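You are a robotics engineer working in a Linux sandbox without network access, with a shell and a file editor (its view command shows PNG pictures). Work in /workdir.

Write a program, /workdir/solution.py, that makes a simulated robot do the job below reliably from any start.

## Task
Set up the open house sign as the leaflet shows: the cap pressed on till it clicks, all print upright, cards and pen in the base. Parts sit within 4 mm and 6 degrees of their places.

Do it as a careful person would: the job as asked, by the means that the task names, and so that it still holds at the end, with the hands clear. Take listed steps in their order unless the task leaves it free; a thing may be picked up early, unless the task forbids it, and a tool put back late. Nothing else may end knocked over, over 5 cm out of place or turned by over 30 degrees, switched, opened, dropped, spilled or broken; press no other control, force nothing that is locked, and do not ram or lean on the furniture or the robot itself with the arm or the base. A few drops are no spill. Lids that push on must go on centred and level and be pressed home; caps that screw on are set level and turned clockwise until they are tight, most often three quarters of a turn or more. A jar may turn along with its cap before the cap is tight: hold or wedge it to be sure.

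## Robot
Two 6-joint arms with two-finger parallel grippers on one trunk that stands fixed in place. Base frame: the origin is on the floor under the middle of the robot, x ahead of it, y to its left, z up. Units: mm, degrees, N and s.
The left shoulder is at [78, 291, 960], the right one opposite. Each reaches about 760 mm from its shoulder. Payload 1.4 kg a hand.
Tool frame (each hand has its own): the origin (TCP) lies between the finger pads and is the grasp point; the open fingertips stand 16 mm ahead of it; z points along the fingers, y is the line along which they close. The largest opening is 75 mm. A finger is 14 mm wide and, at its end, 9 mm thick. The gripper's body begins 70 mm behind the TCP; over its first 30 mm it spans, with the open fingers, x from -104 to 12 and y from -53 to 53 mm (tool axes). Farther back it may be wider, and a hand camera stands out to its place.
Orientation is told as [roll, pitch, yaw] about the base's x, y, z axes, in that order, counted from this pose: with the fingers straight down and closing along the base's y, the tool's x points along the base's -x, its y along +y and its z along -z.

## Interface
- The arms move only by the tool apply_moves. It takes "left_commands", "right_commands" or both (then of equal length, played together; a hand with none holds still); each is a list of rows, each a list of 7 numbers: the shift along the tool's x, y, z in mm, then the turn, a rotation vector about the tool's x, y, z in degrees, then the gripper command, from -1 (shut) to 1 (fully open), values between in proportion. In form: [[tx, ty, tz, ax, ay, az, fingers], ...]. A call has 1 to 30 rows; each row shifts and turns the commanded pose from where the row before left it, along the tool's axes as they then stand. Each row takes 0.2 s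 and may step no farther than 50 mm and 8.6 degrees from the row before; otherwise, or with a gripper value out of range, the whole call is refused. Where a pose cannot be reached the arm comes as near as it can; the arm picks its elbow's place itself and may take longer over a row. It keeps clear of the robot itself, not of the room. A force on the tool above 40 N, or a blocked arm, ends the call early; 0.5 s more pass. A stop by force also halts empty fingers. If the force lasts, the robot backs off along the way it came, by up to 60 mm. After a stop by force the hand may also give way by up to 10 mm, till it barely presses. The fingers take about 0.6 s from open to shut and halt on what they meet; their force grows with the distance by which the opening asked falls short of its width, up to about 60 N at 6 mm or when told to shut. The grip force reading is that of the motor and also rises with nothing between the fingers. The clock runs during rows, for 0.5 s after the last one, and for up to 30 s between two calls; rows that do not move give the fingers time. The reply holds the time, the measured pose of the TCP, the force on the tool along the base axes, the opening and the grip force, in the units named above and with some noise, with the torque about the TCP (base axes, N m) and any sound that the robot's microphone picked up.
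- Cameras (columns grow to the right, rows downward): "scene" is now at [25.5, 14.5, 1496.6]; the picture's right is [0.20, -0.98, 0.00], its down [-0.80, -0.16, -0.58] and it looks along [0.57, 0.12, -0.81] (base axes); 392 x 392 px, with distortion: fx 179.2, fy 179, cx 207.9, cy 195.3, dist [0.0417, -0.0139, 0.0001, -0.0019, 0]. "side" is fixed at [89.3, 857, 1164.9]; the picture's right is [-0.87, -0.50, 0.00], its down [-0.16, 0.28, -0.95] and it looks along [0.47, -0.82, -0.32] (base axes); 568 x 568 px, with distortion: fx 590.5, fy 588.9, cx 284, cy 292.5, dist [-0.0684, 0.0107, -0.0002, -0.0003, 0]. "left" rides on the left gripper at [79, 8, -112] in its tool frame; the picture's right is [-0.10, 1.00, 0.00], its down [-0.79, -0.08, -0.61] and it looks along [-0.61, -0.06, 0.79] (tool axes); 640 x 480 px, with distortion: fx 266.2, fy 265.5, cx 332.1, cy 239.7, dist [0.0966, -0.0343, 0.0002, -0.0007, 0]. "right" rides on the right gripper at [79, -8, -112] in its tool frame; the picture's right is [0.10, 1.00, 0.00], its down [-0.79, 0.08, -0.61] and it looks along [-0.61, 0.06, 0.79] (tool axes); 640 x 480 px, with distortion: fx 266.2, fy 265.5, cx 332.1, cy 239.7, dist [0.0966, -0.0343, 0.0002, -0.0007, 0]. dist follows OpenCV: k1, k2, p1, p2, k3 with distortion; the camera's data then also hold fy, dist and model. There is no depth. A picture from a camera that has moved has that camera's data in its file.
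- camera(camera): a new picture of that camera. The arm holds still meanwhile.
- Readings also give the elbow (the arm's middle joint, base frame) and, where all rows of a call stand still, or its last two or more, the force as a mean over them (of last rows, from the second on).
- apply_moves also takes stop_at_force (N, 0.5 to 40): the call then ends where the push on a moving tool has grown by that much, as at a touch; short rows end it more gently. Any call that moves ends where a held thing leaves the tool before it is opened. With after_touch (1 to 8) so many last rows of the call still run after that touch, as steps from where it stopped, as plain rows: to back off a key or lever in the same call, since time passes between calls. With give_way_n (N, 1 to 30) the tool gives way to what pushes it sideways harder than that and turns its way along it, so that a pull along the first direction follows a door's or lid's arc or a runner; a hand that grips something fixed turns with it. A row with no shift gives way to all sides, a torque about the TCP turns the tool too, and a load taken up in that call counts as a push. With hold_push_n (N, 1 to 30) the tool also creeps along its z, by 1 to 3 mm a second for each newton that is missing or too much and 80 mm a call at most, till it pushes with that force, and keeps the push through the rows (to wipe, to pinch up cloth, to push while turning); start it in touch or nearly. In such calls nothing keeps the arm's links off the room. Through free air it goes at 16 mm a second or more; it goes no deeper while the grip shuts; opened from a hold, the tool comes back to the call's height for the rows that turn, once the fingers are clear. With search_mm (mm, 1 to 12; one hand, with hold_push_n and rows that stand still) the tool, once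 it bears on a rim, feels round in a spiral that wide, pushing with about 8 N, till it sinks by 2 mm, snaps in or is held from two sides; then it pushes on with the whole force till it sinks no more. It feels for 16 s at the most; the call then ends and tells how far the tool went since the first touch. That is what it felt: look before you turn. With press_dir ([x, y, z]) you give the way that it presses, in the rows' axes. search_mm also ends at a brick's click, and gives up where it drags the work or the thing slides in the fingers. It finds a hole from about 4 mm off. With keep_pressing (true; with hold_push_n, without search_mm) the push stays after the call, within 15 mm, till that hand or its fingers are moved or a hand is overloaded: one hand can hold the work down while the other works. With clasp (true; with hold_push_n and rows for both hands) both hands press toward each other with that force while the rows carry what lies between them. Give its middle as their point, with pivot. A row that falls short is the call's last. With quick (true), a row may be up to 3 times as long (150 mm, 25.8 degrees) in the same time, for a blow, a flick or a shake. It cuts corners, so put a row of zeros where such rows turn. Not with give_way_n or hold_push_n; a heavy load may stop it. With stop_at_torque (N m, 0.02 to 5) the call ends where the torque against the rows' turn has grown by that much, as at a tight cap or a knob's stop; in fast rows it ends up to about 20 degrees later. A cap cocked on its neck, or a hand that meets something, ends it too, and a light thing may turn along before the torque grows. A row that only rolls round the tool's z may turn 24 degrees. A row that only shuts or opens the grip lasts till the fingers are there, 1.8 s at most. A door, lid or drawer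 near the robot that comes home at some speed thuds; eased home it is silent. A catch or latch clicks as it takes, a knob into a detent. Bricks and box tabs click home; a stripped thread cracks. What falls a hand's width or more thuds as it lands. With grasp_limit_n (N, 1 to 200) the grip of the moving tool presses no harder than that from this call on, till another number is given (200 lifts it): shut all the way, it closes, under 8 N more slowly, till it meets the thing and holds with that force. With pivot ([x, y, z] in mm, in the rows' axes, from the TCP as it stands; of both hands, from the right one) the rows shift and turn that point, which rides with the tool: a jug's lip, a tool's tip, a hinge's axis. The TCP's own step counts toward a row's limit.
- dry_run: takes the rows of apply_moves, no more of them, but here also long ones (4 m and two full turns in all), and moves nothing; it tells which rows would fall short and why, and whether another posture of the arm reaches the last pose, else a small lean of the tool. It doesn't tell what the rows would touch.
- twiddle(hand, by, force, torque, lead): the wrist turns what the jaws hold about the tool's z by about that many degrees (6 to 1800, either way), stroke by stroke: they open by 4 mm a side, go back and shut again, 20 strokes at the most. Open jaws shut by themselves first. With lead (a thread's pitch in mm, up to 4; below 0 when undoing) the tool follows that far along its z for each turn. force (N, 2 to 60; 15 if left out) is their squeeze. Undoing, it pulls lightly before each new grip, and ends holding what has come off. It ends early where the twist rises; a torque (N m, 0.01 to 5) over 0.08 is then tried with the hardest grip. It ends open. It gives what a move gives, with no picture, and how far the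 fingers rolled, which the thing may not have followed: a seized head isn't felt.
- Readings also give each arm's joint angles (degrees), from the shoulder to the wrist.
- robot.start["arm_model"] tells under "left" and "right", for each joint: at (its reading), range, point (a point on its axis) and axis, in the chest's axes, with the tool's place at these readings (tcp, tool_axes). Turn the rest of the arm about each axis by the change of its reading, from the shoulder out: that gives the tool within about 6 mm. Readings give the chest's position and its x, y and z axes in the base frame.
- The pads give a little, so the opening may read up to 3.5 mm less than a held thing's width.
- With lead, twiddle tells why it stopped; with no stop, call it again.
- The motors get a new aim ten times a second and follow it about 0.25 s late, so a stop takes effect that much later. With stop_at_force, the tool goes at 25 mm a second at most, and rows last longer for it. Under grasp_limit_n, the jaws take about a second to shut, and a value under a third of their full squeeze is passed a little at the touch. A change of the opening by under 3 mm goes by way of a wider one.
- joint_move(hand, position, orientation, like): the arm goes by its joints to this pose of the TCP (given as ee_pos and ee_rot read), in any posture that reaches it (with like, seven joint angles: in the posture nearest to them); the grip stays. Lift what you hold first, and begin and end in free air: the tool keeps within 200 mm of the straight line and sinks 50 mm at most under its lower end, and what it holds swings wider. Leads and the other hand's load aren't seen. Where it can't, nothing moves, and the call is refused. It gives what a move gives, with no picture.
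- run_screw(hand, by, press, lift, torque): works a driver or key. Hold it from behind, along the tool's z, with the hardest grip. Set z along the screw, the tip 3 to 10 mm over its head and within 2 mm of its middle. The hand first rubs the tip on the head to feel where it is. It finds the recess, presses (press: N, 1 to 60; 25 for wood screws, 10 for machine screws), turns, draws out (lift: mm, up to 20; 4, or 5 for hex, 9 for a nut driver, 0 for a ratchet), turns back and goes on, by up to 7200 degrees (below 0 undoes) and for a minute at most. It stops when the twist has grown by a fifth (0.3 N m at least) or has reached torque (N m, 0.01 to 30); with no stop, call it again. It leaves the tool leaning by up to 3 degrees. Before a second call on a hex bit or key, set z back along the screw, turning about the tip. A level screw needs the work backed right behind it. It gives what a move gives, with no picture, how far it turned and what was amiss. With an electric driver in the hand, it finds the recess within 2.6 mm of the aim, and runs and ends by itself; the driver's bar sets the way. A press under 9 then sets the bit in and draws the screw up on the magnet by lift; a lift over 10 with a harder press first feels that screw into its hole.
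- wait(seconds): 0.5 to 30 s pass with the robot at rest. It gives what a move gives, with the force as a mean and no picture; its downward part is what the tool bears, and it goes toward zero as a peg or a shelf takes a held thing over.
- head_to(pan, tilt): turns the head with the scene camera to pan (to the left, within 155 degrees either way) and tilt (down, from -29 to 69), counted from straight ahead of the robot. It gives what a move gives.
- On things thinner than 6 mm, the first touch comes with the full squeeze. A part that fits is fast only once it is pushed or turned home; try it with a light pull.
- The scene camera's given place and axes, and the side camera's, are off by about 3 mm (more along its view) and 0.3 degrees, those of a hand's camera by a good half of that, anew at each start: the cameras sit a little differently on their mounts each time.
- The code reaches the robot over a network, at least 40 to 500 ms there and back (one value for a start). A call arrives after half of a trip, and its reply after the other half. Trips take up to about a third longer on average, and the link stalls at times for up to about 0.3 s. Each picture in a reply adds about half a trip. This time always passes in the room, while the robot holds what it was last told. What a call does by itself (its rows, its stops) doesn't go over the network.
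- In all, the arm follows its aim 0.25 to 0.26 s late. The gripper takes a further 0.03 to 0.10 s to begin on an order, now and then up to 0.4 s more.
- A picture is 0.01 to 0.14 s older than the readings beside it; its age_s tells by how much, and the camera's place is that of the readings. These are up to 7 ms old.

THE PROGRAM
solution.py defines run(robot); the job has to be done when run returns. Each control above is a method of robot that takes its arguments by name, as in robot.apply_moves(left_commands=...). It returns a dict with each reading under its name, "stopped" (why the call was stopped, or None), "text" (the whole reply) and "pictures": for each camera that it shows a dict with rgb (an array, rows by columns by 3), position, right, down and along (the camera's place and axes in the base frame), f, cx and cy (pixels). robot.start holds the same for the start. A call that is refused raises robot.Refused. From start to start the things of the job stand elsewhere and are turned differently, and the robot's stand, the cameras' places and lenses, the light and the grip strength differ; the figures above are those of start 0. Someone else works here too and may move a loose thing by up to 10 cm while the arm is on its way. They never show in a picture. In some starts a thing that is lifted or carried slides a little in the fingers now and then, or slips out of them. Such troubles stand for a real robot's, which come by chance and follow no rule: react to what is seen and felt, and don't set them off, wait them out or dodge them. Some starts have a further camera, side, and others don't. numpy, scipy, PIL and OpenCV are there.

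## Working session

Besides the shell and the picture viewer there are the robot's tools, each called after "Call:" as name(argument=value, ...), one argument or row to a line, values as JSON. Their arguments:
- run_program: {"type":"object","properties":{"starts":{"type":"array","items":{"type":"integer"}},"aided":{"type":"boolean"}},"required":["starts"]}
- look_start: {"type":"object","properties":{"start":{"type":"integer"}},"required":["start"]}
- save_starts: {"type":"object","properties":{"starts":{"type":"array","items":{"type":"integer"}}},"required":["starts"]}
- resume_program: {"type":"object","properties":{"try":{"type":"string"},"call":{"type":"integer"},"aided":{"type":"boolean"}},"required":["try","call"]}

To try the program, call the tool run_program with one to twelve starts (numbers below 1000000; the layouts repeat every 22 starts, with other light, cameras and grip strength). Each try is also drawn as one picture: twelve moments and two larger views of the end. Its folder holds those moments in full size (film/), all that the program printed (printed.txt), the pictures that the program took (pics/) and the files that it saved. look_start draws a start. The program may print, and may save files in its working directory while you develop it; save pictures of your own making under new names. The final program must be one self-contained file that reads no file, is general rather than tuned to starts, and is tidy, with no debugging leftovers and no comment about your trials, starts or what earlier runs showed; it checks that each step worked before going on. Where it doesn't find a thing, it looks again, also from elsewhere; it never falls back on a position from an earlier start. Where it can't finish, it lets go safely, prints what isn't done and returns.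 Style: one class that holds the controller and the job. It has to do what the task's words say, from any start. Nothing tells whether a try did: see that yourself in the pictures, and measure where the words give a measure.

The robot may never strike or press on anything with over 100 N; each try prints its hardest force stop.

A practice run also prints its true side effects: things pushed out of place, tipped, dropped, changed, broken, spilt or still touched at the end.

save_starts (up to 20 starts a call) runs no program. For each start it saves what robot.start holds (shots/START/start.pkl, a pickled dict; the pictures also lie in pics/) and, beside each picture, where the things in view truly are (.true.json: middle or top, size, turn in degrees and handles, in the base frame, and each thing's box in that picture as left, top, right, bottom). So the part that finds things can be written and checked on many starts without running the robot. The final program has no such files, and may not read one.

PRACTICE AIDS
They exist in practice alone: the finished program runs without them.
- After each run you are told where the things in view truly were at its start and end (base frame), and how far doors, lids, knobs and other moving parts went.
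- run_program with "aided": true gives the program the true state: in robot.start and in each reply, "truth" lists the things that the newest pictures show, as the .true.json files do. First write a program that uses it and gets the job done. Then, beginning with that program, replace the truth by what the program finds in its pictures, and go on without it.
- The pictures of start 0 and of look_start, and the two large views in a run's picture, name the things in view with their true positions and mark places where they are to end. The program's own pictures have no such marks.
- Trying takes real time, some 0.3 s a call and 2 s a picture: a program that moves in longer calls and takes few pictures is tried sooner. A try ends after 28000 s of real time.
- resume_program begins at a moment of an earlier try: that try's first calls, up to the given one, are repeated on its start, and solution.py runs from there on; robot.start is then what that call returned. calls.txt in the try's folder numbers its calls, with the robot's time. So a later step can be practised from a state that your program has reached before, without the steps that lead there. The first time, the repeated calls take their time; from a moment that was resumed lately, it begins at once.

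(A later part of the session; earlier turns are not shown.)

```bash
cd /workdir; cp /tmp/sol_038.py solution.py; for r in 358 359 360 361 362 363; do echo "== $r"; grep -a "DROP\|SETBACK\|DRAG\|dragged\|GIVE\|WRIGGLE\|INPLACE\|Error\|END\|inserted \(pan\|str\|pen\|car\)" runs/039_start$r/log.txt | sed "s/\['\(bring\|take_stock\|work\)'.*//" | cut -c1-170; done
```

```text
== 358
[223] DROP panel insert [497.1  60.5 907.4]
[225] SETBACK panel the held thing left the tool 
[256] INPLACE panel False False TRUE [ -1.2 -41.4 -49.8] yaw 0 tilt 0
[371] inserted panel TRUE [ 1.2  2.5 -3.8] yaw 0 tilt 2 [ 0.7 -0.6  0.2 -0.5  0.1 -0.1]
[386] DROP strip lift [ 570.7 -211.3  807.1]
[388] SETBACK strip the held thing left the tool 
[410] DRAG strip right 5 [ 0.2 -0.  -1. ] [ 530.7 -204.8  742.4] 84 -> [ 491.8 -174.1  742.4] 83
[419] dragged [ 488.7 -171.   741.2] 83
[491] inserted strip TRUE [ 4.6 -0.2 -3. ] yaw 180 tilt 2 [ 0.9 -0.  -0.7 -0.9 -0.3  0.1]
[498] SETBACK cards it is not where it was 
[619] inserted cards TRUE [-0.1  0.9  0. ] yaw 0 tilt 0 [0.6 0.8 0.5 0.2 0.2 0.3]
[634] DROP pen carry [ 507.  -255.3  810.6]
[637] SETBACK pen the held thing left the tool 
[692] SETBACK pen it is not where it was 
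[747] SETBACK pen the pen is not to be found 
[806] SETBACK pen the pen is not to be found 
[806] GIVE UP pen
[812] END real 2270 cpu 559 sim 2419 rss 524 MB
== 359
[84] SETBACK arm it is not where it was 
[237] DROP panel lift [644.3   5.4 852.9]
[239] SETBACK panel the held thing left the tool 
[289] WRIGGLE left False 116 -> 116
[300] SETBACK panel the panel is not to be found 
[356] DRAG panel left 79 [ 0.5 -0.4 -0.7] [698.7  17.3 796.4] -83 -> [594.4 251.6 796.4] -80
[366] dragged [626.6 232.9 754.1] -92
[366] DRAG panel left 43 [ 0.6 -0.1 -0.8] [626.6 232.9 754.1] -92 -> [551.3 300.2 754.1] -9
[384] dragged [619.6 266.6 744.1] -74
[384] DRAG panel left 54 [ 0.3  0.1 -1. ] [619.6 266.6 744.1] -74 -> [588.2 264.4 744.1] -2
[394] SETBACK panel the base has been moved 
[412] SETBACK panel it is not where it was 
[448] DRAG panel left 80 [ 0.2 -0.2 -1. ] [616.9 222.3 740.9] -41 -> [590.9 205.2 740.9] 3
[460] SETBACK panel the base has been moved 
[482] SETBACK panel it is not where it was 
[505] DRAG panel left 91 [ 0.4 -0.3 -0.9] [627.4 177.5 740.3] -35 -> [592.8 193.  740.3] 1
[521] dragged [620.3 179.9 743.8] -34
[521] DRAG panel left 80 [ 0.2 -0.1 -1. ] [620.3 179.9 743.8] -34 -> [591.8 188.  743.8] 2
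[535] dragged [621.1 167.6 743.8] -25
[535] DRAG panel left 80 [ 0.2 -0.1 -1. ] [621.1 167.6 743.8] -25 -> [578.3 193.6 743.8] 7
[552] dragged [620.6 167.3 744.1] -24
[552] DRAG panel left 80 [ 0.2 -0.1 -1. ] [620.6 167.3 744.1] -24 -> [586.1 183.1 744.1] 2
[568] dragged [619.3 165.7 744.5] -22
[568] DRAG panel left 80 [ 0.2 -0.1 -1. ] [619.3 165.7 744.5] -22 -> [583.3 178.4 744.5] 8
[589] dragged [593.2 188.5 743.8] 8
[639] inserted panel TRUE [ 0.4  0.2 -3.8] yaw 0 tilt 2 [ 0.1 -3.9  0.  -1.8 -0.1  0.3]
[639] SETBACK strip no way to bring it to its place 
[648] SETBACK strip no way to bring it to its place 
[675] SETBACK strip no way to bring it to its place 
[675] GIVE UP strip
[740] inserted cards TRUE [-0.4  0.3  0. ] yaw 0 tilt 0 [ 1.5  0.7 -0.3 -0.1 -0.5 -0.3]
[772] DROP pen insert [360.   42.9 863. ]
[774] SETBACK pen the held thing left the tool 
[806] INPLACE pen False False TRUE [149.6  62.5 -66. ] yaw 42 tilt 90
[856] inserted pen TRUE [-2.8 -1.   0. ] yaw -31 tilt 3 [ 0.  -1.  -0.4  0.5  0.7  0. ]
[862] END real 2542 cpu 748 sim 2610 rss 583 MB
== 360
[166] SETBACK cap it is not where it was 
[300] DROP panel insert [528.7 175.7 911.6]
[302] SETBACK panel the held thing left the tool 
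[336] INPLACE panel False False TRUE [ -4.6 -37.2 -51.8] yaw 1 tilt 9
[404] inserted panel TRUE [ 0.4  0.  -3.8] yaw 0 tilt 2 [ 0.2  3.3 -0.   1.1  0.3 -0.6]
[424] DROP strip lift [525.  -48.2 810.8]
[426] SETBACK strip the held thing left the tool 
[501] inserted strip TRUE [ 4.   1.2 -3. ] yaw 0 tilt 2 [ 0.8 -0.6 -0.4 -1.5 -0.1 -0.9]
[576] inserted cards TRUE [0.7 0.6 0. ] yaw 0 tilt 0 [ 1.   0.7  0.3  0.3 -0.1  0.3]
[592] DROP pen carry [438.9 -82.7 809. ]
[594] SETBACK pen the held thing left the tool 
[667] inserted pen TRUE [0.3 1.1 0. ] yaw -10 tilt 0 [ 0.4  0.3  0.8  0.4  0.1 -0. ]
[672] END real 1680 cpu 367 sim 1663 rss 498 MB
== 361
[234] DROP panel carry [ 656.4 -172.1  862.6]
[236] SETBACK panel the held thing left the tool 
[297] inserted panel TRUE [ 3.  -4.2 -1.8] yaw -7 tilt 1 [ 4.6 -7.2  2.   0.4 -2.2 -6.9]
[338] DROP strip insert [ 577.2   95.2 1029.8]
[340] SETBACK strip the held thing left the tool 
[365] INPLACE strip True True TRUE [ 3.5  3.5 -3. ] yaw 0 tilt 2
[468] inserted cards TRUE [-0.5  0.8  0. ] yaw 0 tilt 0 [-0.1  1.1  0.1  0.3 -0.2  0.2]
[481] DROP pen lift [ 493.9 -303.2  802.5]
[483] SETBACK pen the held thing left the tool 
[604] inserted pen TRUE [1.5 3.1 0. ] yaw 76 tilt 3 [ 0.3  0.8  0.4 -0.2  0.8  0. ]
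[612] END real 1514 cpu 297 sim 1509 rss 501 MB
== 362
[200] DROP panel carry [ 559.5 -182.5  897.4]
[202] SETBACK panel the held thing left the tool 
[225] DRAG panel right 43 [ 0.4  0.3 -0.9] [ 604.5 -199.2  768.9] -73 -> [ 455.4 -114.2  768.9] 29
[231] SETBACK panel the way is out of reach 
[344] inserted panel TRUE [ 2.   0.9 -3.8] yaw 180 tilt 2 [ 1.  -0.9 -0.1 -0.7 -0.2 -0.2]
[349] SETBACK strip it is not where it was 
[400] DROP strip insert [ 508.8   72.  1031.6]
[402] SETBACK strip the held thing left the tool 
[427] INPLACE strip True True TRUE [ 4.9  0.7 -3. ] yaw 0 tilt 2
[518] inserted cards TRUE [-0.1  1.2  0. ] yaw 0 tilt 0 [ 0.3  0.5  0.6  0.1 -0.1  0.2]
[530] DROP pen lift [ 347.9 -164.7  803.1]
[532] SETBACK pen the held thing left the tool 
[621] inserted pen TRUE [0.5 0.8 0. ] yaw -8 tilt 0 [ 0.8  0.5 -0.2  0.4 -0.3  0.2]
[627] END real 1543 cpu 330 sim 1474 rss 466 MB
== 363
[209] DROP panel lift [609.5 -23.6 858.3]
[211] SETBACK panel the held thing left the tool 
[274] inserted panel TRUE [ 0.7 -0.3 -3.8] yaw 0 tilt 2 [ 0.2 -3.3 -0.6 -1.9  0.1 -0.5]
[289] DROP strip carry [444.6 -22.7 928.1]
[291] SETBACK strip the held thing left the tool 
[315] DRAG strip right 44 [ 0. -0. -1.] [474.9 -18.9 748.4] -113 -> [484.1 -66.2 748.4] -97
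[324] dragged [478.6 -62.8 742.1] -109
[362] SETBACK strip the hand does not get there 
[400] SETBACK strip the fingers do not get round it 
[429] SETBACK strip the fingers do not get round it 
[470] SETBACK strip the fingers do not get round it 
[506] SETBACK strip the hand does not get there 
[558] SETBACK strip the hand does not get there 
[558] GIVE UP strip
[578] SETBACK cards stopped in row 15 (left hand): the held thing left the tool; the commanded pose is now the measured one 
[656] inserted cards TRUE [-1.   0.5  0. ] yaw 0 tilt 0 [-0.8  0.4  0.6  0.2  0.1  0.2]
[700] DROP pen insert [332.1 179.2 860.5]
[702] SETBACK pen the held thing left the tool 
[731] INPLACE pen True True TRUE [2.4 0.4 0. ] yaw 109 tilt 4
[736] END real 1760 cpu 396 sim 1647 rss 438 MB
```

```bash
cd /workdir; ls; wc -l src/*.py; cat src/g_work.py
```

```text
dev
geo.pkl
geo0.pkl
pics
runs
shots
solution.py
src
start0
tools
view
   165 src/a_geom.py
   198 src/b_shapes.py
   281 src/c_vision.py
   136 src/d_job.py
   659 src/e_class.py
   214 src/f_plan.py
   329 src/g_work.py
   198 src/h_run.py
  2180 total
    # ------------------------------------------------------------ watching the work

    def lookouts(self, hand, point, offsets, others=None):
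        """Of camera poses at these offsets from the point, those in free reach; the fingers leave the point in view."""
        count = len(offsets)
        ray = np.c_[self.rng.uniform((-.5, -.55), (.5, -.1), (count, 2)), np.ones(count)]
        lenses = frame(point + offsets, -offsets, self.rng.normal(size=(count, 3))) @ inverse(frame(0 * Z, ray, X))
        q, room = self.joints_for(hand, lenses @ inverse(self.cameras[hand]['mount']))
        usable = np.flatnonzero(room > 5)[:700]
        usable = usable[self.clearance(hand, q[usable], others) > 28]
        return lenses[usable], q[usable], abs(q[usable] - self.q[hand]) @ SWEEP

    def overlook(self, hand, point, slant):
        """Takes this hand to where it looks down on a point of the table, from so far beside it. Returns whether it did."""
        offsets = slant + self.rng.normal(size=(12000, 3)) * (70, 70, 45) + 350 * Z
        lenses, q, way = self.lookouts(hand, point, offsets)
        local = carry(inverse(lenses), point)
        cost = (np.linalg.norm(lenses[:, :3, 3] - point - slant - 350 * Z, axis=1) + way / 3
                + 300 * np.linalg.norm(local[:, :2] / local[:, 2:] - (0, -.35), axis=1) + 100 * lenses[:, :3, 1] @ unit(slant))
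        return self.go_to_one(hand, q[np.argsort(cost)[:4]])

    def watch(self, hand, name, other, point, others):
        """Takes this free hand to where it best sees how two things lie to each other, clear of the other arm at others."""
        picture, self.opening[hand] = self.cameras[hand], OPEN
        offsets = unit(self.rng.normal(size=(6000, 3))) * np.exp(self.rng.uniform(4.8, 6.1, (6000, 1)))
        offsets[:, 2] = abs(offsets[:, 2])
        lenses, q, way = self.lookouts(hand, point, offsets, others)
        distance = np.linalg.norm(lenses[:, :3, 3] - point, axis=1)
        firmness, found = np.linalg.inv(self.doubt(name, other, point) + 1e-9 * np.eye(6)), []
        for i in np.argsort(distance + .7 * way + self.rng.uniform(0, 160, len(way)))[:60]:
            noise = 0
            for each in (name, other):
                pose, blinds = self.where(each), self.blinds(each, **{hand: lenses[i] @ inverse(picture['mount'])})
                samples = edge_samples(picture, lenses[i], SHAPES[each], pose, blinds)
                slope = np.einsum('ni,nik->nk', samples.normal, samples.slope) @ adjoint(inverse(pose) @ shift(point))
                noise = noise + np.linalg.inv(slope.T * trust(samples) @ slope + np.diag(spread(30, 30) ** -2))
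            found.append((self.vagueness(name, np.linalg.inv(firmness + np.linalg.inv(noise))) * (1 + way[i] / 1000), i))
        self.go_to_one(hand, [q[i] for _, i in sorted(found)[:4]])

    def may_have_slid(self, name, share=1.):
        hand = self.held_by[name]
        angles = (5, 8, 5) if name == 'panel' else (.7, 5, .7)
        self.loosen([name], self.tool(hand) @ shift(8 * Z), spread((3, .2, 3), angles) * share)

    def may_have_moved(self, name, share=1.):
        if name in self.held_by:
            self.may_have_slid(name, share)
        elif name in self.sign:
            self.loosen(self.sign, self.middle('base'), spread((2, 2, .1), (.05, .05, 1)) * share)
            self.may_have_rocked(share)
        else:
            self.loosen([name], self.middle(name), spread((4, 4, .2), (.2, .2, 2)) * share)

    def may_have_rocked(self, share=1.):
        """Each part of the sign has some play in its join, and takes along those that it bears."""
        for name in self.sign[1:]:
            about = self.where(name) @ shift(JOINS[name].mouth + 12 * Z * (name != 'panel'))
            self.loosen(self.with_borne(name), about, spread(.2, JOINS[name].play) * share)

    # ------------------------------------------------------------ handling

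    def grips_it(self, hand, name, grasp):
        """Whether the fingers' opening is that of this grasp."""
        return self.width[hand] > .5 and -4.5 < self.width[hand] - GRASPS[name].width[grasp] < 2.5

    def confirm(self, name, *cameras):
        """Makes sure by sight of where a part is. If it has shifted, it is sought round there; if far, it is given up."""
        before = self.where(name)
        for share in (0, 3):
            self.may_have_moved(name, share)
            qualities = [self.look(camera, name)['quality'][name] for camera in cameras]
            if name not in self.held_by and apart(before, self.where(name), SHAPES[name].centre)[0] > 12:
                self.forget(name)
                break
            if max(qualities) > GOOD_FIT or max(qualities) == 0:
                return
        raise Setback('it is not where it was')

    def take(self, name, hand, grasp):
        """Grips a part that lies somewhere or is in the other hand, and frees it."""
        grasps, giver = GRASPS[name], self.held_by.get(name)

        def goal(back):
            return self.where(name) @ (grasps.grip if giver else grasps.reach)[grasp] @ shift(-back * Z)

        self.opening[hand] = grasps.opening[grasp]
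        self.travel(hand, self.joints_for(hand, goal(40), True)[0])
        self.may_have_moved(name)
        for back in (20, 0):
            self.confirm(name, *filter(None, (hand, giver)))
            self.slide(hand, goal(back), 5)
        self.look(hand, name)
        self.settle(hand, goal(0), 12 * Z, (goal(0), spread(2, 5)), -goal(0)[:3, 2])
        ground = {} if giver or name == 'base' else {'base': self.pose['base']}
        if self.gap(*placed_balls(goal(0), self.opening[hand]), ground) < 3:     # the fingertips feel for what it lies on
            self.slide(hand, shift(-5 * Z) @ self.tool(hand), 2, learn=False)
        elif (inverse(goal(0)) @ self.tool(hand))[2, 3] < -4:
            self.slide(hand, goal(40))
            raise Setback('the fingers do not get round it')
        stood, seen = self.where(name), twist_of(inverse(goal(0)) @ self.tool(hand))
        self.grip(hand, 0)
        if not self.grips_it(hand, name, grasp):
            self.grip(hand, grasps.opening[grasp])
            self.slide(hand, goal(40))
            raise Setback('the grip missed')
        if giver:
            self.grip(giver, grasps.opening[self.grasp])
        self.grasp = grasp
        self.put(name, inverse(grasps.grip[grasp] @ motion(seen * (1, 0, 1, 0, 1, 0))), spread(.5, 1), hand)
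        self.may_have_slid(name, .6)
        if giver:
            self.slide(giver, self.tool(giver) @ shift(-40 * Z))
        else:
            lifted = shift(45 * Z) @ self.tool(hand)
            if name == 'strip' and stood[2, 2] > .9:
                self.draw_out(hand, stood)
            self.slide(hand, lifted, 5)
        self.confirm(name, hand)

    def draw_out(self, hand, stood):
        """Frees the strip from its holder's narrow slot, in which it jams unless it is upright.

        Where the arm cannot hold it so, it draws the holder a little nearer and, failing that, lets the strip lean.
        """
        nearer = unit((SHOULDER[hand] - stood[:3, 3]) * (1, 1, 0))
        in_slot = STANDS['strip'][1]
        more, drags = np.array(list(itertools.product(range(0, 21, 2), range(0, 36, 5))), float).T
        places = shift(np.outer(drags, nearer)) @ stood
        for lean in (-1.5, -5, 2, -8):
            tools = places @ turn(X, lean + more) @ inverse(self.pose['strip'])
            best = np.minimum(self.joints_for(hand, shift(24 * Z) @ tools)[1], 1).argmax()
            for height in (0, 24):
                with contextlib.suppress(Setback):
                    self.slide(hand, shift(height * Z) @ tools[best], 3, learn=False)
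            self.put('holder', places[best] @ in_slot, 0)
            picture = self.look(hand, 'strip')
            fits = [align(picture, self.lens(picture), SHAPES['holder'], pose, np.diag(spread(4, 3) ** 2),
                          self.blinds('holder'), self.rng)
                    for pose in (self.pose['holder'], self.where('strip') @ in_slot)]
            fit = max(fits, key=lambda fit: fit.quality if fit else 0)
            if not fit or fit.quality < GOOD_FIT or (fit.pose @ inverse(in_slot))[2, 3] < stood[2, 3] + 10:
                return
        self.slide(hand, tools[best], 3, learn=False)
        self.release('strip', places[best], spread(3, 2))
        raise Setback('it sticks in its holder')

    def release(self, name, pose, sigma):
        """Opens the fingers and draws them back; the part stays at the pose."""
        hand = self.held_by[name]
        self.grip(hand, GRASPS[name].opening[self.grasp])
        self.put(name, pose, sigma)
        self.slide(hand, self.tool(hand) @ shift(-40 * Z), 5)

    def carry_to(self, name, pose):
        hand = self.held_by[name]
        self.travel(hand, self.joints_for(hand, pose @ inverse(self.pose[name]), True)[0])
        self.may_have_slid(name)
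        self.confirm(name, hand)

    def lay(self, name, pose):
        """Sets the held part down on the table."""
        hand = self.held_by[name]
        self.carry_to(name, shift(45 * Z) @ pose)
        self.slide(hand, shift(12 * Z) @ pose @ inverse(self.pose[name]), 4, learn=False)
        with contextlib.suppress(Setback):     # meeting the table may stop the move
            self.slide(hand, shift(-3 * Z) @ pose @ inverse(self.pose[name]), 4, learn=False)
        self.release(name, level(name, self.where(name), pose), spread((3, 3, .2), (.05, .05, 2)))
        self.look(hand, name)

    def drag(self, name, hand, press, way):
        """Draws a flat part along a way over the table, with two fingertips pressed on it."""
        grip, self.opening[hand] = PRESSES[name].grip[press], PRESSES[name].opening[press]
        self.travel(hand, self.joints_for(hand, shift(30 * Z) @ self.pose[name] @ grip, True)[0])
        self.confirm(name, hand)
        self.slide(hand, self.pose[name] @ grip, 4)
        q = self.joints_for(hand, shift(-5 * Z) @ way @ grip, True)[0]
        path = np.vstack([q[:1]] * 4 + [np.linspace(a, b, 6)[1:] for a, b in zip(q, q[1:])])
        start, end = (way[[0, -1]] @ grip)[:, :3, 3]
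        self.drive(hand, path, learn=False, extra=self.force_aim(hand, start, 3 * unit(end - start) - 5 * Z))
        self.put(name, way[-1], spread(8, 4))
        self.slide(hand, shift(60 * Z) @ way[-1] @ grip, 5)
        self.opening[hand] = OPEN
        self.find_again(name, [self.look(hand)] + self.look_over(carry(way[-2], SHAPES[name].centre), [hand]))

    def offset(self, name, pose):
        """Where the part's mouth is, seen from this pose of it in its join: along the way out, and across it."""
        join = JOINS[name]
        miss = carry(inverse(self.where(join.on)) @ self.where(name), join.mouth) - carry(pose, join.mouth)
        return miss @ join.out, miss - (miss @ join.out) * join.out

    def insert(self, name):
        """Brings the held part over its place, aligns it by sight and pushes it home."""
        hand, join = self.held_by[name], JOINS[name]
        helper = OTHER[hand]
        self.relabel(name, inverse(join.turns[self.joining(name, self.things())[hand][:, self.grasp].argmin()]))

        def pose_at(out):
            return self.where(join.on) @ shift(join.out * out) @ join.let_go

        def tool_at(out):
            return pose_at(out) @ inverse(self.pose[name])

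        self.may_have_moved(join.on)
        self.carry_to(name, pose_at(join.depth + 20))
        way = self.joints_for(hand, np.array([tool_at(join.depth + 20), tool_at(0), tool_at(0) @ shift(-40 * Z)]))[0]
        for _ in range(3):
            point = carry(pose_at(join.depth), join.mouth)
            self.watch(helper, name, join.on, point, list(way))
            self.compare(name, helper)
            doubt = self.vagueness(name, self.doubt(name, join.on, point))
            if doubt < 2.5:
                self.slide(hand, tool_at(join.depth + 7), 5)
            if doubt < .65:
                break
        if doubt > 2.5:
            raise Setback('its place is not to be seen')
        entered = False
        for _ in range(5):
            for _ in range(0 if entered else 3):
                self.compare(name, hand, helper)
                target = self.target(name, join.depth + 3)
                if np.linalg.norm(self.miss(hand, *target[:3])[0]) < 1.2:
                    break
                self.settle(hand, *target)
            self.push_home(name)
            self.may_have_moved(join.on, .5)
            self.may_have_slid(name, .5)
            self.compare(name, hand, helper)
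            along, across = self.offset(name, join.let_go)
            in_line = np.linalg.norm(across) < (10 if join.on == 'base' else 4.5)
            if self.clicked or along < join.enough and in_line:
                break
            entered = in_line and along < join.depth - 6 and not entered
            if not entered:
                self.slide(hand, tool_at(join.depth + 7), 4, learn=False)
                self.may_have_moved(join.on, .5)
        else:
            self.slide(hand, tool_at(join.depth + 25), 5)
            raise Setback('it does not go in')
        self.release(name, self.where(join.on) @ join.seat, spread(1.5, 1.5))
        self.sign.append(name)
        self.once_joined.add(name)
        self.may_have_rocked()
        if not any([self.sees(camera, name) for camera in (hand, helper)]):
            self.check(name)

    def compare(self, name, *cameras):
        """Looks at the held part and at its place. If the sign leans, the arm is pushing it, and draws back."""
        hand, join = self.held_by[name], JOINS[name]
        for camera in cameras:
            self.look(camera, join.on, name)
        if self.where(join.on)[2, 2] < np.cos(np.radians(5.5)):
            self.blame[name, hand][self.grasp] += BLAME
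            free = self.target(name, join.depth + 20)[0]
            self.accept('base', Record(pose=self.pose['base'], rest=UPRIGHT), [])
            self.slide(hand, free, 4, learn=False)
            self.slide(hand, free @ shift(-30 * Z), 4)
            raise Setback('the sign leans')

    def check(self, name):
        """Makes sure that a part of the sign sits in its place."""
        if not self.shows(name):
            raise Setback('it is not in its place')

    def target(self, name, out):
        """What nudge needs to bring the held part to so far out from where it is let go."""
        join = JOINS[name]
        parent = self.where(join.on)
        return (parent @ shift(join.out * out) @ join.let_go @ inverse(self.pose[name]), carry(self.pose[name], join.mouth),
                (parent, join.tolerance), parent[:3, :3] @ join.out)

    def push_home(self, name):
        """Goes in step by step; where the part sticks, pushes harder and shakes it."""
        hand, join = self.held_by[name], JOINS[name]
        force, along, self.clicked = -1, self.offset(name, join.let_go)[0], False
        while force <= join.push:
            goal, mouth, (about, sigma), out = self.target(name, max(along - 7, -2))
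            if force <= 0:
                urgency = np.r_[1 + 2 * (force + 1) * abs(join.out), 1, 1, 1]
                self.nudge(hand, goal, mouth, (about, sigma / urgency), out)
            else:
                angles = np.arange(20) * np.pi / 4
                circle = np.c_[np.cos(angles), np.sin(angles)] * np.sin(angles / 5)[:, None] * 1.5
                shaken = self.joints_for(hand, shift(circle @ frame(0 * Z, out, X)[:3, :2].T) @ goal, True)[0]
                self.drive(hand, np.vstack([self.line(hand, goal, 2), shaken]), learn=False,
                           extra=self.force_aim(hand, carry(self.tool(hand), mouth), -force * out))
            before, along = along, self.offset(name, join.let_go)[0]
            stuck = before - along < 3
            if self.clicked or name != 'cap' and along < (join.enough - 1 if stuck else 1):
                break
            force = force + (1 if force < 0 else 2) if stuck else -1

    def place_base(self):
        """Sets the base where the arms can build the sign on it."""
        for place in self.better_places():
            if not self.held_by:
                starts, ends = self.starting('base'), self.placing('base', place[None])
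                self.take('base', *self.first_move('base', starts, {hand: ends[hand][0] for hand in HANDS})[:2])
            self.lay('base', place)
        if self.held_by:
            self.set_aside('base')

    def bring(self, name):
        """Takes a part to its place in the sign, by as many grasps as it takes."""
        for _ in range(8):
            ends = {hand: cost.min(0) for hand, cost in self.joining(name, self.things(name)).items()}
            try:
                hand, grasp, move = self.first_move(name, self.starting(name), ends)
            except Setback:
                if name in self.held_by or name not in PRESSES or abs(self.pose[name][2, 1]) < .7:
                    raise
                self.drag(name, *self.best_drag(name, ends))
                continue
            try:
                if name not in self.held_by:
                    self.take(name, hand, grasp)
                elif move is None:
                    return self.insert(name)
                elif move[1] is None:
                    self.lay(name, move[0])
                else:
                    self.carry_to(name, move[0])
                    hand, grasp = OTHER[hand], move[1]
                    self.take(name, hand, grasp)
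            except Setback:
                self.blame[name, hand][grasp] += BLAME
                raise
        raise Setback('too many grasps')
```

```bash
cd /workdir; cat src/h_run.py; cat src/d_job.py
```

```text
    # ------------------------------------------------------------ finding things

    def survey(self):
        """Pictures of the whole table from above, by each free hand in turn."""
        pictures = []
        for hand, spots in (('left', ((360, 180), (560, 180), (560, 450), (360, 480))),
                            ('right', ((360, -170), (560, -130), (540, 110), (370, 110)))):
            if not self.load_of(hand):
                self.park(OTHER[hand])
                for x, y in spots:
                    if self.overlook(hand, np.array([x, y, TABLE]), -X * (x - 120) / 2):
                        pictures.append(self.look(hand))
        return pictures

    def look_over(self, point, hands):
        """A picture of the table round a point, from a new side, by the first of the hands that gets there."""
        for hand in hands:
            if not self.load_of(hand):
                if np.linalg.norm(self.tool(OTHER[hand])[:2, 3] - point[:2]) < 280:
                    self.park(OTHER[hand])
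                slant = unit(SHOULDER[hand] * (1, 1, 0) - point * (1, 1, 0)) * 150
                if self.overlook(hand, np.r_[point[:2], TABLE], carry(turn(Z, self.rng.uniform(-60, 60)), slant)):
                    return [self.look(hand)]
        return []

    def find(self, name, pictures, rests):
        """Searches for a thing, and adds pictures from elsewhere till one match stands out."""
        for attempt in range(7):
            if pictures:
                self.prepare(pictures, *self.with_borne(name), *STANDS.get(name, ())[:1])
                match, rival = self.search(name, pictures, rests, self.area is not None)
                if match.score > max(FOUND * (1.4 - .2 * min(attempt, 3)), (1.5 - .08 * attempt) * rival.score):
                    if self.accept(name, match, pictures) > SURE_FIT or self.area is None:
                        return
                    self.forget(name)
            if not pictures or attempt == 3:
                pictures += self.survey()
            else:
                point = carry((match, rival)[attempt % 4 == 1].pose, SHAPES[name].centre)
                pictures += self.look_over(point, HANDS[::1 if (point[1] > 0) == (attempt % 4 != 2) else -1])
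        raise Setback('the %s is not to be found' % name)

    def find_everything(self):
        """Ties the cameras together by the base, then finds the other things."""
        self.pose.clear()
        self.start_filter()
        self.read(self.robot.head_to(pan=12, tilt=52))
        pictures = self.survey()
        for hand in HANDS:
            for _ in range(4):
                if self.calibrate(hand, pictures):
                    break
                pictures += self.look_over(self.pose['base'][:3, 3] if self.pose else np.array([480., 140, 0]), [hand])
            else:
                raise Setback('the base is not to be found')
        for hand in HANDS:
            self.park(hand)
        pictures.append(self.look('scene'))
        for name in list(AS_LAID_OUT)[1:]:
            self.find(name, pictures, RESTS.get(name, [AS_LAID_OUT[name]])[:1])
        self.prepare(pictures)
        self.mark_area()
        self.keep_out = SURROUNDINGS
        self.clutter = [(low, high) for low, high in clutter_boxes(pictures) if ((low + high)[:2] / 2 > self.area[0]).all()]

    def forget(self, name):
        """Gives up what is known of a thing and of those that it bears."""
        for each in self.pose.keys() & self.with_borne(name):
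            self.lost_at[each] = self.where(each)
            del self.pose[each]
            self.held_by.pop(each, None)
        self.sign = [each for each in self.sign if each in self.pose or each == 'base']

    def find_again(self, name, pictures):
        """Searches for a part that is gone; the sign goes along with its base."""
        if name != 'base':
            self.forget(name)
        if name == 'base' or not self.shows_in_place(name):
            self.find(name, pictures, RESTS[name] + ON_BASE.get(name, []))

    def shows_in_place(self, name):
        """Whether a part that was lost near its place is found there; unless it is all the way in, it counts as loose."""
        join = JOINS[name]
        if join.on not in self.sign:
            return False
        seat = self.where(join.on) @ join.seat
        if name not in self.once_joined and apart(self.lost_at[name], seat, join.mouth)[0] > join.depth + 40:
            return False
        self.put(name, seat, spread(2, 2))
        if not self.shows(name):
            self.pose.pop(name)
        elif name in self.once_joined or self.offset(name, join.seat)[0] < join.enough:
            self.sign.append(name)
        return name in self.pose

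    def shows(self, name):
        """Goes to look at a part from near by. Returns whether it is where it is thought to be."""
        point = carry(self.where(name), SHAPES[name].centre)
        for hand in sorted(HANDS, key=lambda hand: np.linalg.norm(self.tool(hand)[:3, 3] - point)) * 2:
            self.may_have_moved(name, .5)
            if not self.load_of(hand):
                self.watch(hand, name, 'base' if name != 'base' else 'leaflet', point, None)
            if self.sees(hand, name):
                return True
        return False

    def take_stock(self):
        """After a setback: sees what the hands still hold, and finds whatever is no longer where it was."""
        for name, hand in list(self.held_by.items()):
            if not self.grips_it(hand, name, self.grasp):
                self.forget(name)
        for hand in HANDS:
            if not self.load_of(hand):
                self.withdraw(hand)
        mishaps = self.mishaps[self.at_hand]
        for name in list(self.held_by):
            if mishaps % (6 if name in STANDS else 3) == 0 or not self.shows(name):
                self.set_aside(name)
        if mishaps % 2 and all(name in self.pose for name in GRASPS) and self.shows('base') and self.shows(self.at_hand):
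            return
        pictures = self.survey()
        for name in GRASPS:
            best = max([picture['quality'].get(name, 0) for picture in pictures] + [0])
            loose = name == self.at_hand and name not in self.sign and name not in self.held_by
            suspect = loose and (best < CLEAR_FIT or mishaps > 2)
            if name not in self.pose or suspect or best <= GOOD_FIT and (best or name == self.at_hand) and not self.shows(name):
                self.find_again(name, pictures)

    # ------------------------------------------------------------ the job

    def withdraw(self, hand):
        """Opens the hand a little and draws it back, if it is close to something."""
        self.grip(hand, min(self.width[hand] + 12, OPEN))
        tools = np.array([self.tool(hand), self.tool(hand) @ shift(-35 * Z), shift(35 * Z) @ self.tool(hand)])
        q, room = self.joints_for(hand, tools)
        gaps = np.where(room > 0, self.clearance(hand, q), -np.inf)
        if gaps[0] < 15 and gaps.argmax():
            self.slide(hand, tools[gaps.argmax()], 5)

    def set_aside(self, name):
        """Lays a held part on a free spot of the table, in one of its rests or else as it is held; the pen would roll there."""
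        as_held = lying(name, shift(-self.where(name)[:3, 3]) @ self.where(name))
        choices = [self.free_places(name, rests, 300) for rests in (RESTS[name][name in STANDS:], [as_held])]
        if name == 'pen':
            choices.insert(0, self.pose['pen rest'] @ inverse(STANDS['pen'][1]) @ JOINS['pen'].turns)
        for places in choices:
            cost = self.placing(name, places)[self.held_by[name]][:, self.grasp]
            if np.isfinite(cost).any():
                return self.lay(name, places[cost.argmin()])

    def work(self):
        """Does what is still to do."""
        if self.area is None:
            self.find_everything()
        if self.sign == ['base'] and self.held_by.keys() <= {'base'}:
            self.at_hand = 'base'
            self.place_base()
        for name in JOINS:
            if name not in self.sign:
                self.at_hand = name
                self.bring(name)
        for name in JOINS:
            self.at_hand = name
            self.check(name)
        self.at_hand = None

    def run(self):
        """Works till the job is done; whatever goes wrong, the next attempt starts from what is seen."""
        self.take_over()
        for attempt in range(ATTEMPTS):
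            try:
                if attempt and self.area is not None:
                    self.take_stock()
                self.work()
                break
            except Exception as setback:
                print('Setback with the %s: %s.' % (self.at_hand or 'first look', setback))
                self.mishaps[self.at_hand] += 1
                if self.mishaps[self.at_hand] >= ATTEMPTS / 2:
                    break
        self.finish()

    def finish(self):
        """Lets go of everything, takes the hands aside and tells what is not done."""
        for name in list(self.held_by):
            with contextlib.suppress(Setback, self.robot.Refused):
                self.set_aside(name)
            if name in self.held_by:
                self.forget(name)
        for step, hand in itertools.product((self.withdraw, self.park), HANDS):
            with contextlib.suppress(Setback, self.robot.Refused):
                step(hand)
        missing = [name for name in JOINS if name not in self.sign or name == self.at_hand]
        print('Not in place: %s.' % ', '.join(missing) if missing else 'The sign is set up.')


def run(robot):
    SignSetter(robot).run()
# ---------------------------------------------------------------- how the parts lie, are held and are joined

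def lying(name, attitude, height=0.):
    """The pose over the table's origin of a part that rests in this attitude."""
    return shift(Z * (height - carry(attitude, SHAPES[name].corners)[:, 2].min())) @ attitude


def level(name, pose, rest):
    """The rest, turned and shifted over the table to come nearest to the pose."""
    r = (pose @ inverse(rest))[:3, :3]
    flat = turn(Z, np.degrees(np.arctan2(r[1, 0] - r[0, 1], r[0, 0] + r[1, 1]))) @ rest
    return shift((carry(pose, SHAPES[name].centre) - carry(flat, SHAPES[name].centre)) * (1, 1, 0)) @ flat


UPRIGHT = np.eye(4)
ON_BACK = turn(X, -90)
AS_LAID_OUT = {'base': UPRIGHT, 'panel': shift(6 * Z), 'leaflet': turn(X, -30), 'post': lying('post', ON_BACK),
               'arm': UPRIGHT, 'cards': lying('cards', ON_BACK), 'strip': shift(6 * Z), 'pen': shift(16 * Z) @ ON_BACK,
               'cap': UPRIGHT}
FACING = {'leaflet': 30, 'panel': 90, 'strip': 90}     # as laid out, they face the robot within so many degrees
FALLEN = {'arm': [turn(Y, 2.7) @ ON_BACK, turn(X, 135), turn(X, 180)], 'cap': [turn(X, -84.4), turn(X, -125.9)],
          'panel': [turn(X, -89.1)], 'strip': [ON_BACK], 'cards': [UPRIGHT, turn(Y, 90)], 'pen': [ON_BACK]}
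RESTS = {name: [pose] + [lying(name, attitude) for attitude in FALLEN.get(name, [])] for name, pose in AS_LAID_OUT.items()}
SET_DOWN = ('post', 'arm', 'cap')     # these may be set down for a new grasp
DARK_MARKS = {'cards': [(-2, 15.5), (0, 15.5), (2, 15.5)],     # the logo; the gaps in and between the strip's words
              'strip': list(itertools.product((-54.5, -6.5, 17, 31), (-2, 0, 2)))}
STANDS = {'panel': ('holder', shift((0, -28, -6))), 'strip': ('holder', shift((0, 28, -6))),
          'pen': ('pen rest', shift((0, 16, 67)) @ inverse(ON_BACK))}
ON_BASE = {name: [shift((BASE_TOP - TABLE) * Z) @ rest for rest in RESTS[name][name in STANDS:]] for name in FALLEN}


def pinches(across, width, spots, towards, tilts, past, room=12., cost=0., leans=(0,)):
    """Grasps that close along across; the fingers point towards, tilted, and end past each spot."""
    rows = []
    for spot, tilt, flip, lean in itertools.product(np.array(spots, float), tilts, (1, -1), leans):
        z = carry(turn(across, tilt), towards)
        grip = frame(spot + z * (past - FINGERTIP), z, np.cross(across * flip, z))
        leaning = shift(spot) @ turn(X, lean) @ shift(-spot) @ grip
        rows.append((grip, leaning, width, min(width + 2 * room, OPEN), cost + lean ** 2 / 12))
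    return rows


def grasp_table(name, *groups):
    grip, reach, width, opening, cost = map(np.array, zip(*itertools.chain(*groups)))
    centres, radii = placed_balls(grip, opening)
    free = (box_distance(centres, SHAPES[name].boxes) - radii).min(1) > -.5
    return Record(grip=grip[free], reach=reach[free], width=width[free], opening=opening[free], cost=cost[free])


def placed_balls(tools, width):
    """Centres and radii of the hand's balls for poses of the tool and openings."""
    shut = hand_balls(0)
    sideways = np.multiply.outer(width, (hand_balls(1) - shut)[:, 1])
    return carry(tools, shut[:, :3]) + sideways[..., None] * tools[..., None, :3, 1], shut[:, 3]


ALL_ROUND = range(0, 360, 15)
GRASPS = {
    'base': grasp_table('base', pinches(Y, 16.2, [(-5, -46.9, 38)], -Z, range(-45, 46, 15), 10, room=4)),
    'post': grasp_table('post', *[pinches(across, 26, [(0, 0, z)], np.cross(across, Z), tilts, 9, cost=abs(z - 115) / 90)
                                  for across in (X, Y) for z in (85, 115, 145)
                                  for tilts in [[t + back for t in range(-40, 41, 10) for back in (0, 180)]]]),
    'arm': grasp_table('arm', pinches(Y, 32, [(0, 0, 20)], -Z, range(-70, 71, 10), 13),
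                       pinches(Y, 14, [(100, 0, 13)], -Z, range(-60, 61, 15), 9, cost=1.),
                       pinches(Z, 23.7, [(115, 0, 12)], Y, range(-45, 46, 15), 5, cost=3.),
                       pinches(Y, 14, [(115, 0, 11)], Z, range(-45, 46, 15), 5, cost=3.)),
    'cap': grasp_table('cap', *[pinches(across, 36, [(0, 0, 19)], -Z, range(-60, 61, 10), 13) for across in (X, Y)],
                       pinches(X, 36, [(0, 0, 19)], Y, range(-15, 76, 15), 9, cost=3.)),
    'panel': grasp_table('panel', pinches(X, 22, RINGS, Y, range(-50, 1, 10), 5, room=9),
                         pinches(X, 22, RINGS, Y, range(-45, 46, 15), 1.5, room=7, cost=6.),
                         pinches(X, 22, RINGS, -Y, range(0, 51, 10), 5, room=9, cost=1.)),
    'strip': grasp_table('strip', *[pinches(Y, 4, [(x, 0, 34)], -Z, range(-75, 76, 15), 9, room=8, cost=abs(x) / 150,
                                            leans=(0, 4, 8, 12)) for x in (-45, 0, 45)],
                         pinches(Z, 42, [(x, 0, 21) for x in (-40, 40)], Y, (-20, 0, 20), 0, cost=3.)),
    'cards': grasp_table('cards', pinches(Z, 51, [(x, 0, 25.5) for x in (-28, 28)], Y, range(-30, 31, 15), 4.5),
                         pinches(Y, 16, [(x, 0, 39) for x in (-25, 0, 25)], -Z, range(-60, 61, 15), 9, room=8)),
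    'pen': grasp_table('pen', pinches(X, 11.5, [(0, 0, z) for z in (65, 85)], Y, range(-40, 41, 10), 7),
                       pinches(X, 11.5, [(0, 0, z) for z in (60, 80)], Y, range(-30, 31, 15), 3, room=6, cost=3.),
                       *[pinches(carry(turn(Z, roll), X), 11.5, [(0, 0, z)], carry(turn(Z, roll), Y), range(-60, 61, 30), 7, cost=1.)
                         for roll in (90., 180., 270.) for z in (50, 110)]),
}


def presses(name, opening, across, spots):
    """Two fingertips, set just over these spots (x and z) of the face of a part that has fallen flat."""
    face = SHAPES[name].boxes[0, 0, 1]
    return pinches(across, opening, [(x, face - 3.5, z) for x, z in spots], Y, range(-60, 61, 15), 0, room=0)


PRESSES = {'panel': grasp_table('panel', presses('panel', 60, X, [(0, 15), (0, 52), (0, 90), (-45, 15), (45, 15)]),
                                presses('panel', 60, Z, [(-65, 52), (0, 52), (65, 52)])),
           'strip': grasp_table('strip', presses('strip', 45, X, [(-40, 21), (0, 21), (40, 21)]),
                                presses('strip', 12, Z, [(-55, 21), (0, 21), (55, 21)])),
           'cards': grasp_table('cards', presses('cards', 45, X, [(0, 25)]), presses('cards', 20, Z, [(0, 25)]))}


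def join(on, seat, depth, tolerance, mouth=0 * Z, turns=(0,), out=Z, short=0., drop=0., lean=0.,
         enough=2.5, push=8., play=.6, jam=0.):
    """How a part joins another: its mouth comes in against out; it is let go short of its seat, over it and leaning.

    It is in when it lacks less than enough, may be pushed with so many N, and has so many degrees of play.
    Each mm that it is held beside its mouth costs jam.
    """
    out = unit(out)
    return Record(on=on, seat=shift(seat), let_go=shift(seat + short * out + drop * Z) @ turn(X, lean), depth=depth - short,
                  tolerance=tolerance, mouth=mouth, turns=turn(Z, np.array(turns, float)), out=out,
                  enough=enough, push=push, play=play, jam=jam)


JOINS = {
    'post': join('base', SOCKET - 33 * Z, 33, spread((1.3, 1.3, 3), 2), turns=range(0, 360, 90), enough=5),
    'arm': join('post', 200 * Z, 55, spread((1.1, 1.1, 3), 2), jam=.1),
    'cap': join('post', 239 * Z, 16, spread((1.1, 1.1, 3), 2), turns=range(0, 360, 90), enough=1, push=20, play=.05),
    'panel': join('arm', np.array([115, -9.7, 9.8]) - RINGS.mean(0), 22.4, spread((1.4, 3, 1.4), (6, 1.3, 2)), RINGS.mean(0),
                  (0, 180), PEGS[0, 1] - PEGS[0, 0], short=6, drop=2.9, enough=5, push=0, play=(3, .3, .5)),
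    'strip': join('arm', np.array([115, 0, 24.]), 22, spread((1.1, .9, 3), (3, 1.5, .8)), enough=9, push=4),
    'cards': join('base', SLOT - 14.5 * Z, 14.5, spread((1, 1, 3), (3, 2, 1.1)), short=8.5, lean=10, push=4),
    'pen': join('base', PEN_HOLE - 33 * Z, 33, spread((2, 2, 3), (2, 2, 45)), turns=range(0, 360, 20), short=6, enough=6, push=4),
}


def lineage(name):
    """The part and all that bear it."""
    return [name] + (lineage(JOINS[name].on) if name in JOINS else [])


WEIGHT = {'base': 6., 'post': .8, 'arm': .5, 'cap': .15, 'panel': .6, 'strip': .2, 'cards': .5, 'pen': .2}
SURROUNDINGS = np.array([[(-300, -380, 0), (130, 380, 950)], [(0, 220, 0), (162, 380, 930)], [(0, -380, 0), (162, -220, 930)],
                         [(880, -2000, 0), (2000, 2000, 2000)]], float)     # the robot's body, its arms' feet and the wall
UNSEEN = np.array([[(200, -2000, 0), (900, 2000, 890)], [(640, -2000, 0), (900, 2000, 1020)]], float)
EASY_JOB = 54     # a cost of the whole job below which the base stays where it is
BLAME = 16        # what a grasp costs more for each time that it came to nothing
ATTEMPTS = 20     # at the whole job; one part may take half of them
PARKED = np.array([-45, 0, 90, 70, 90, 0.])
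```

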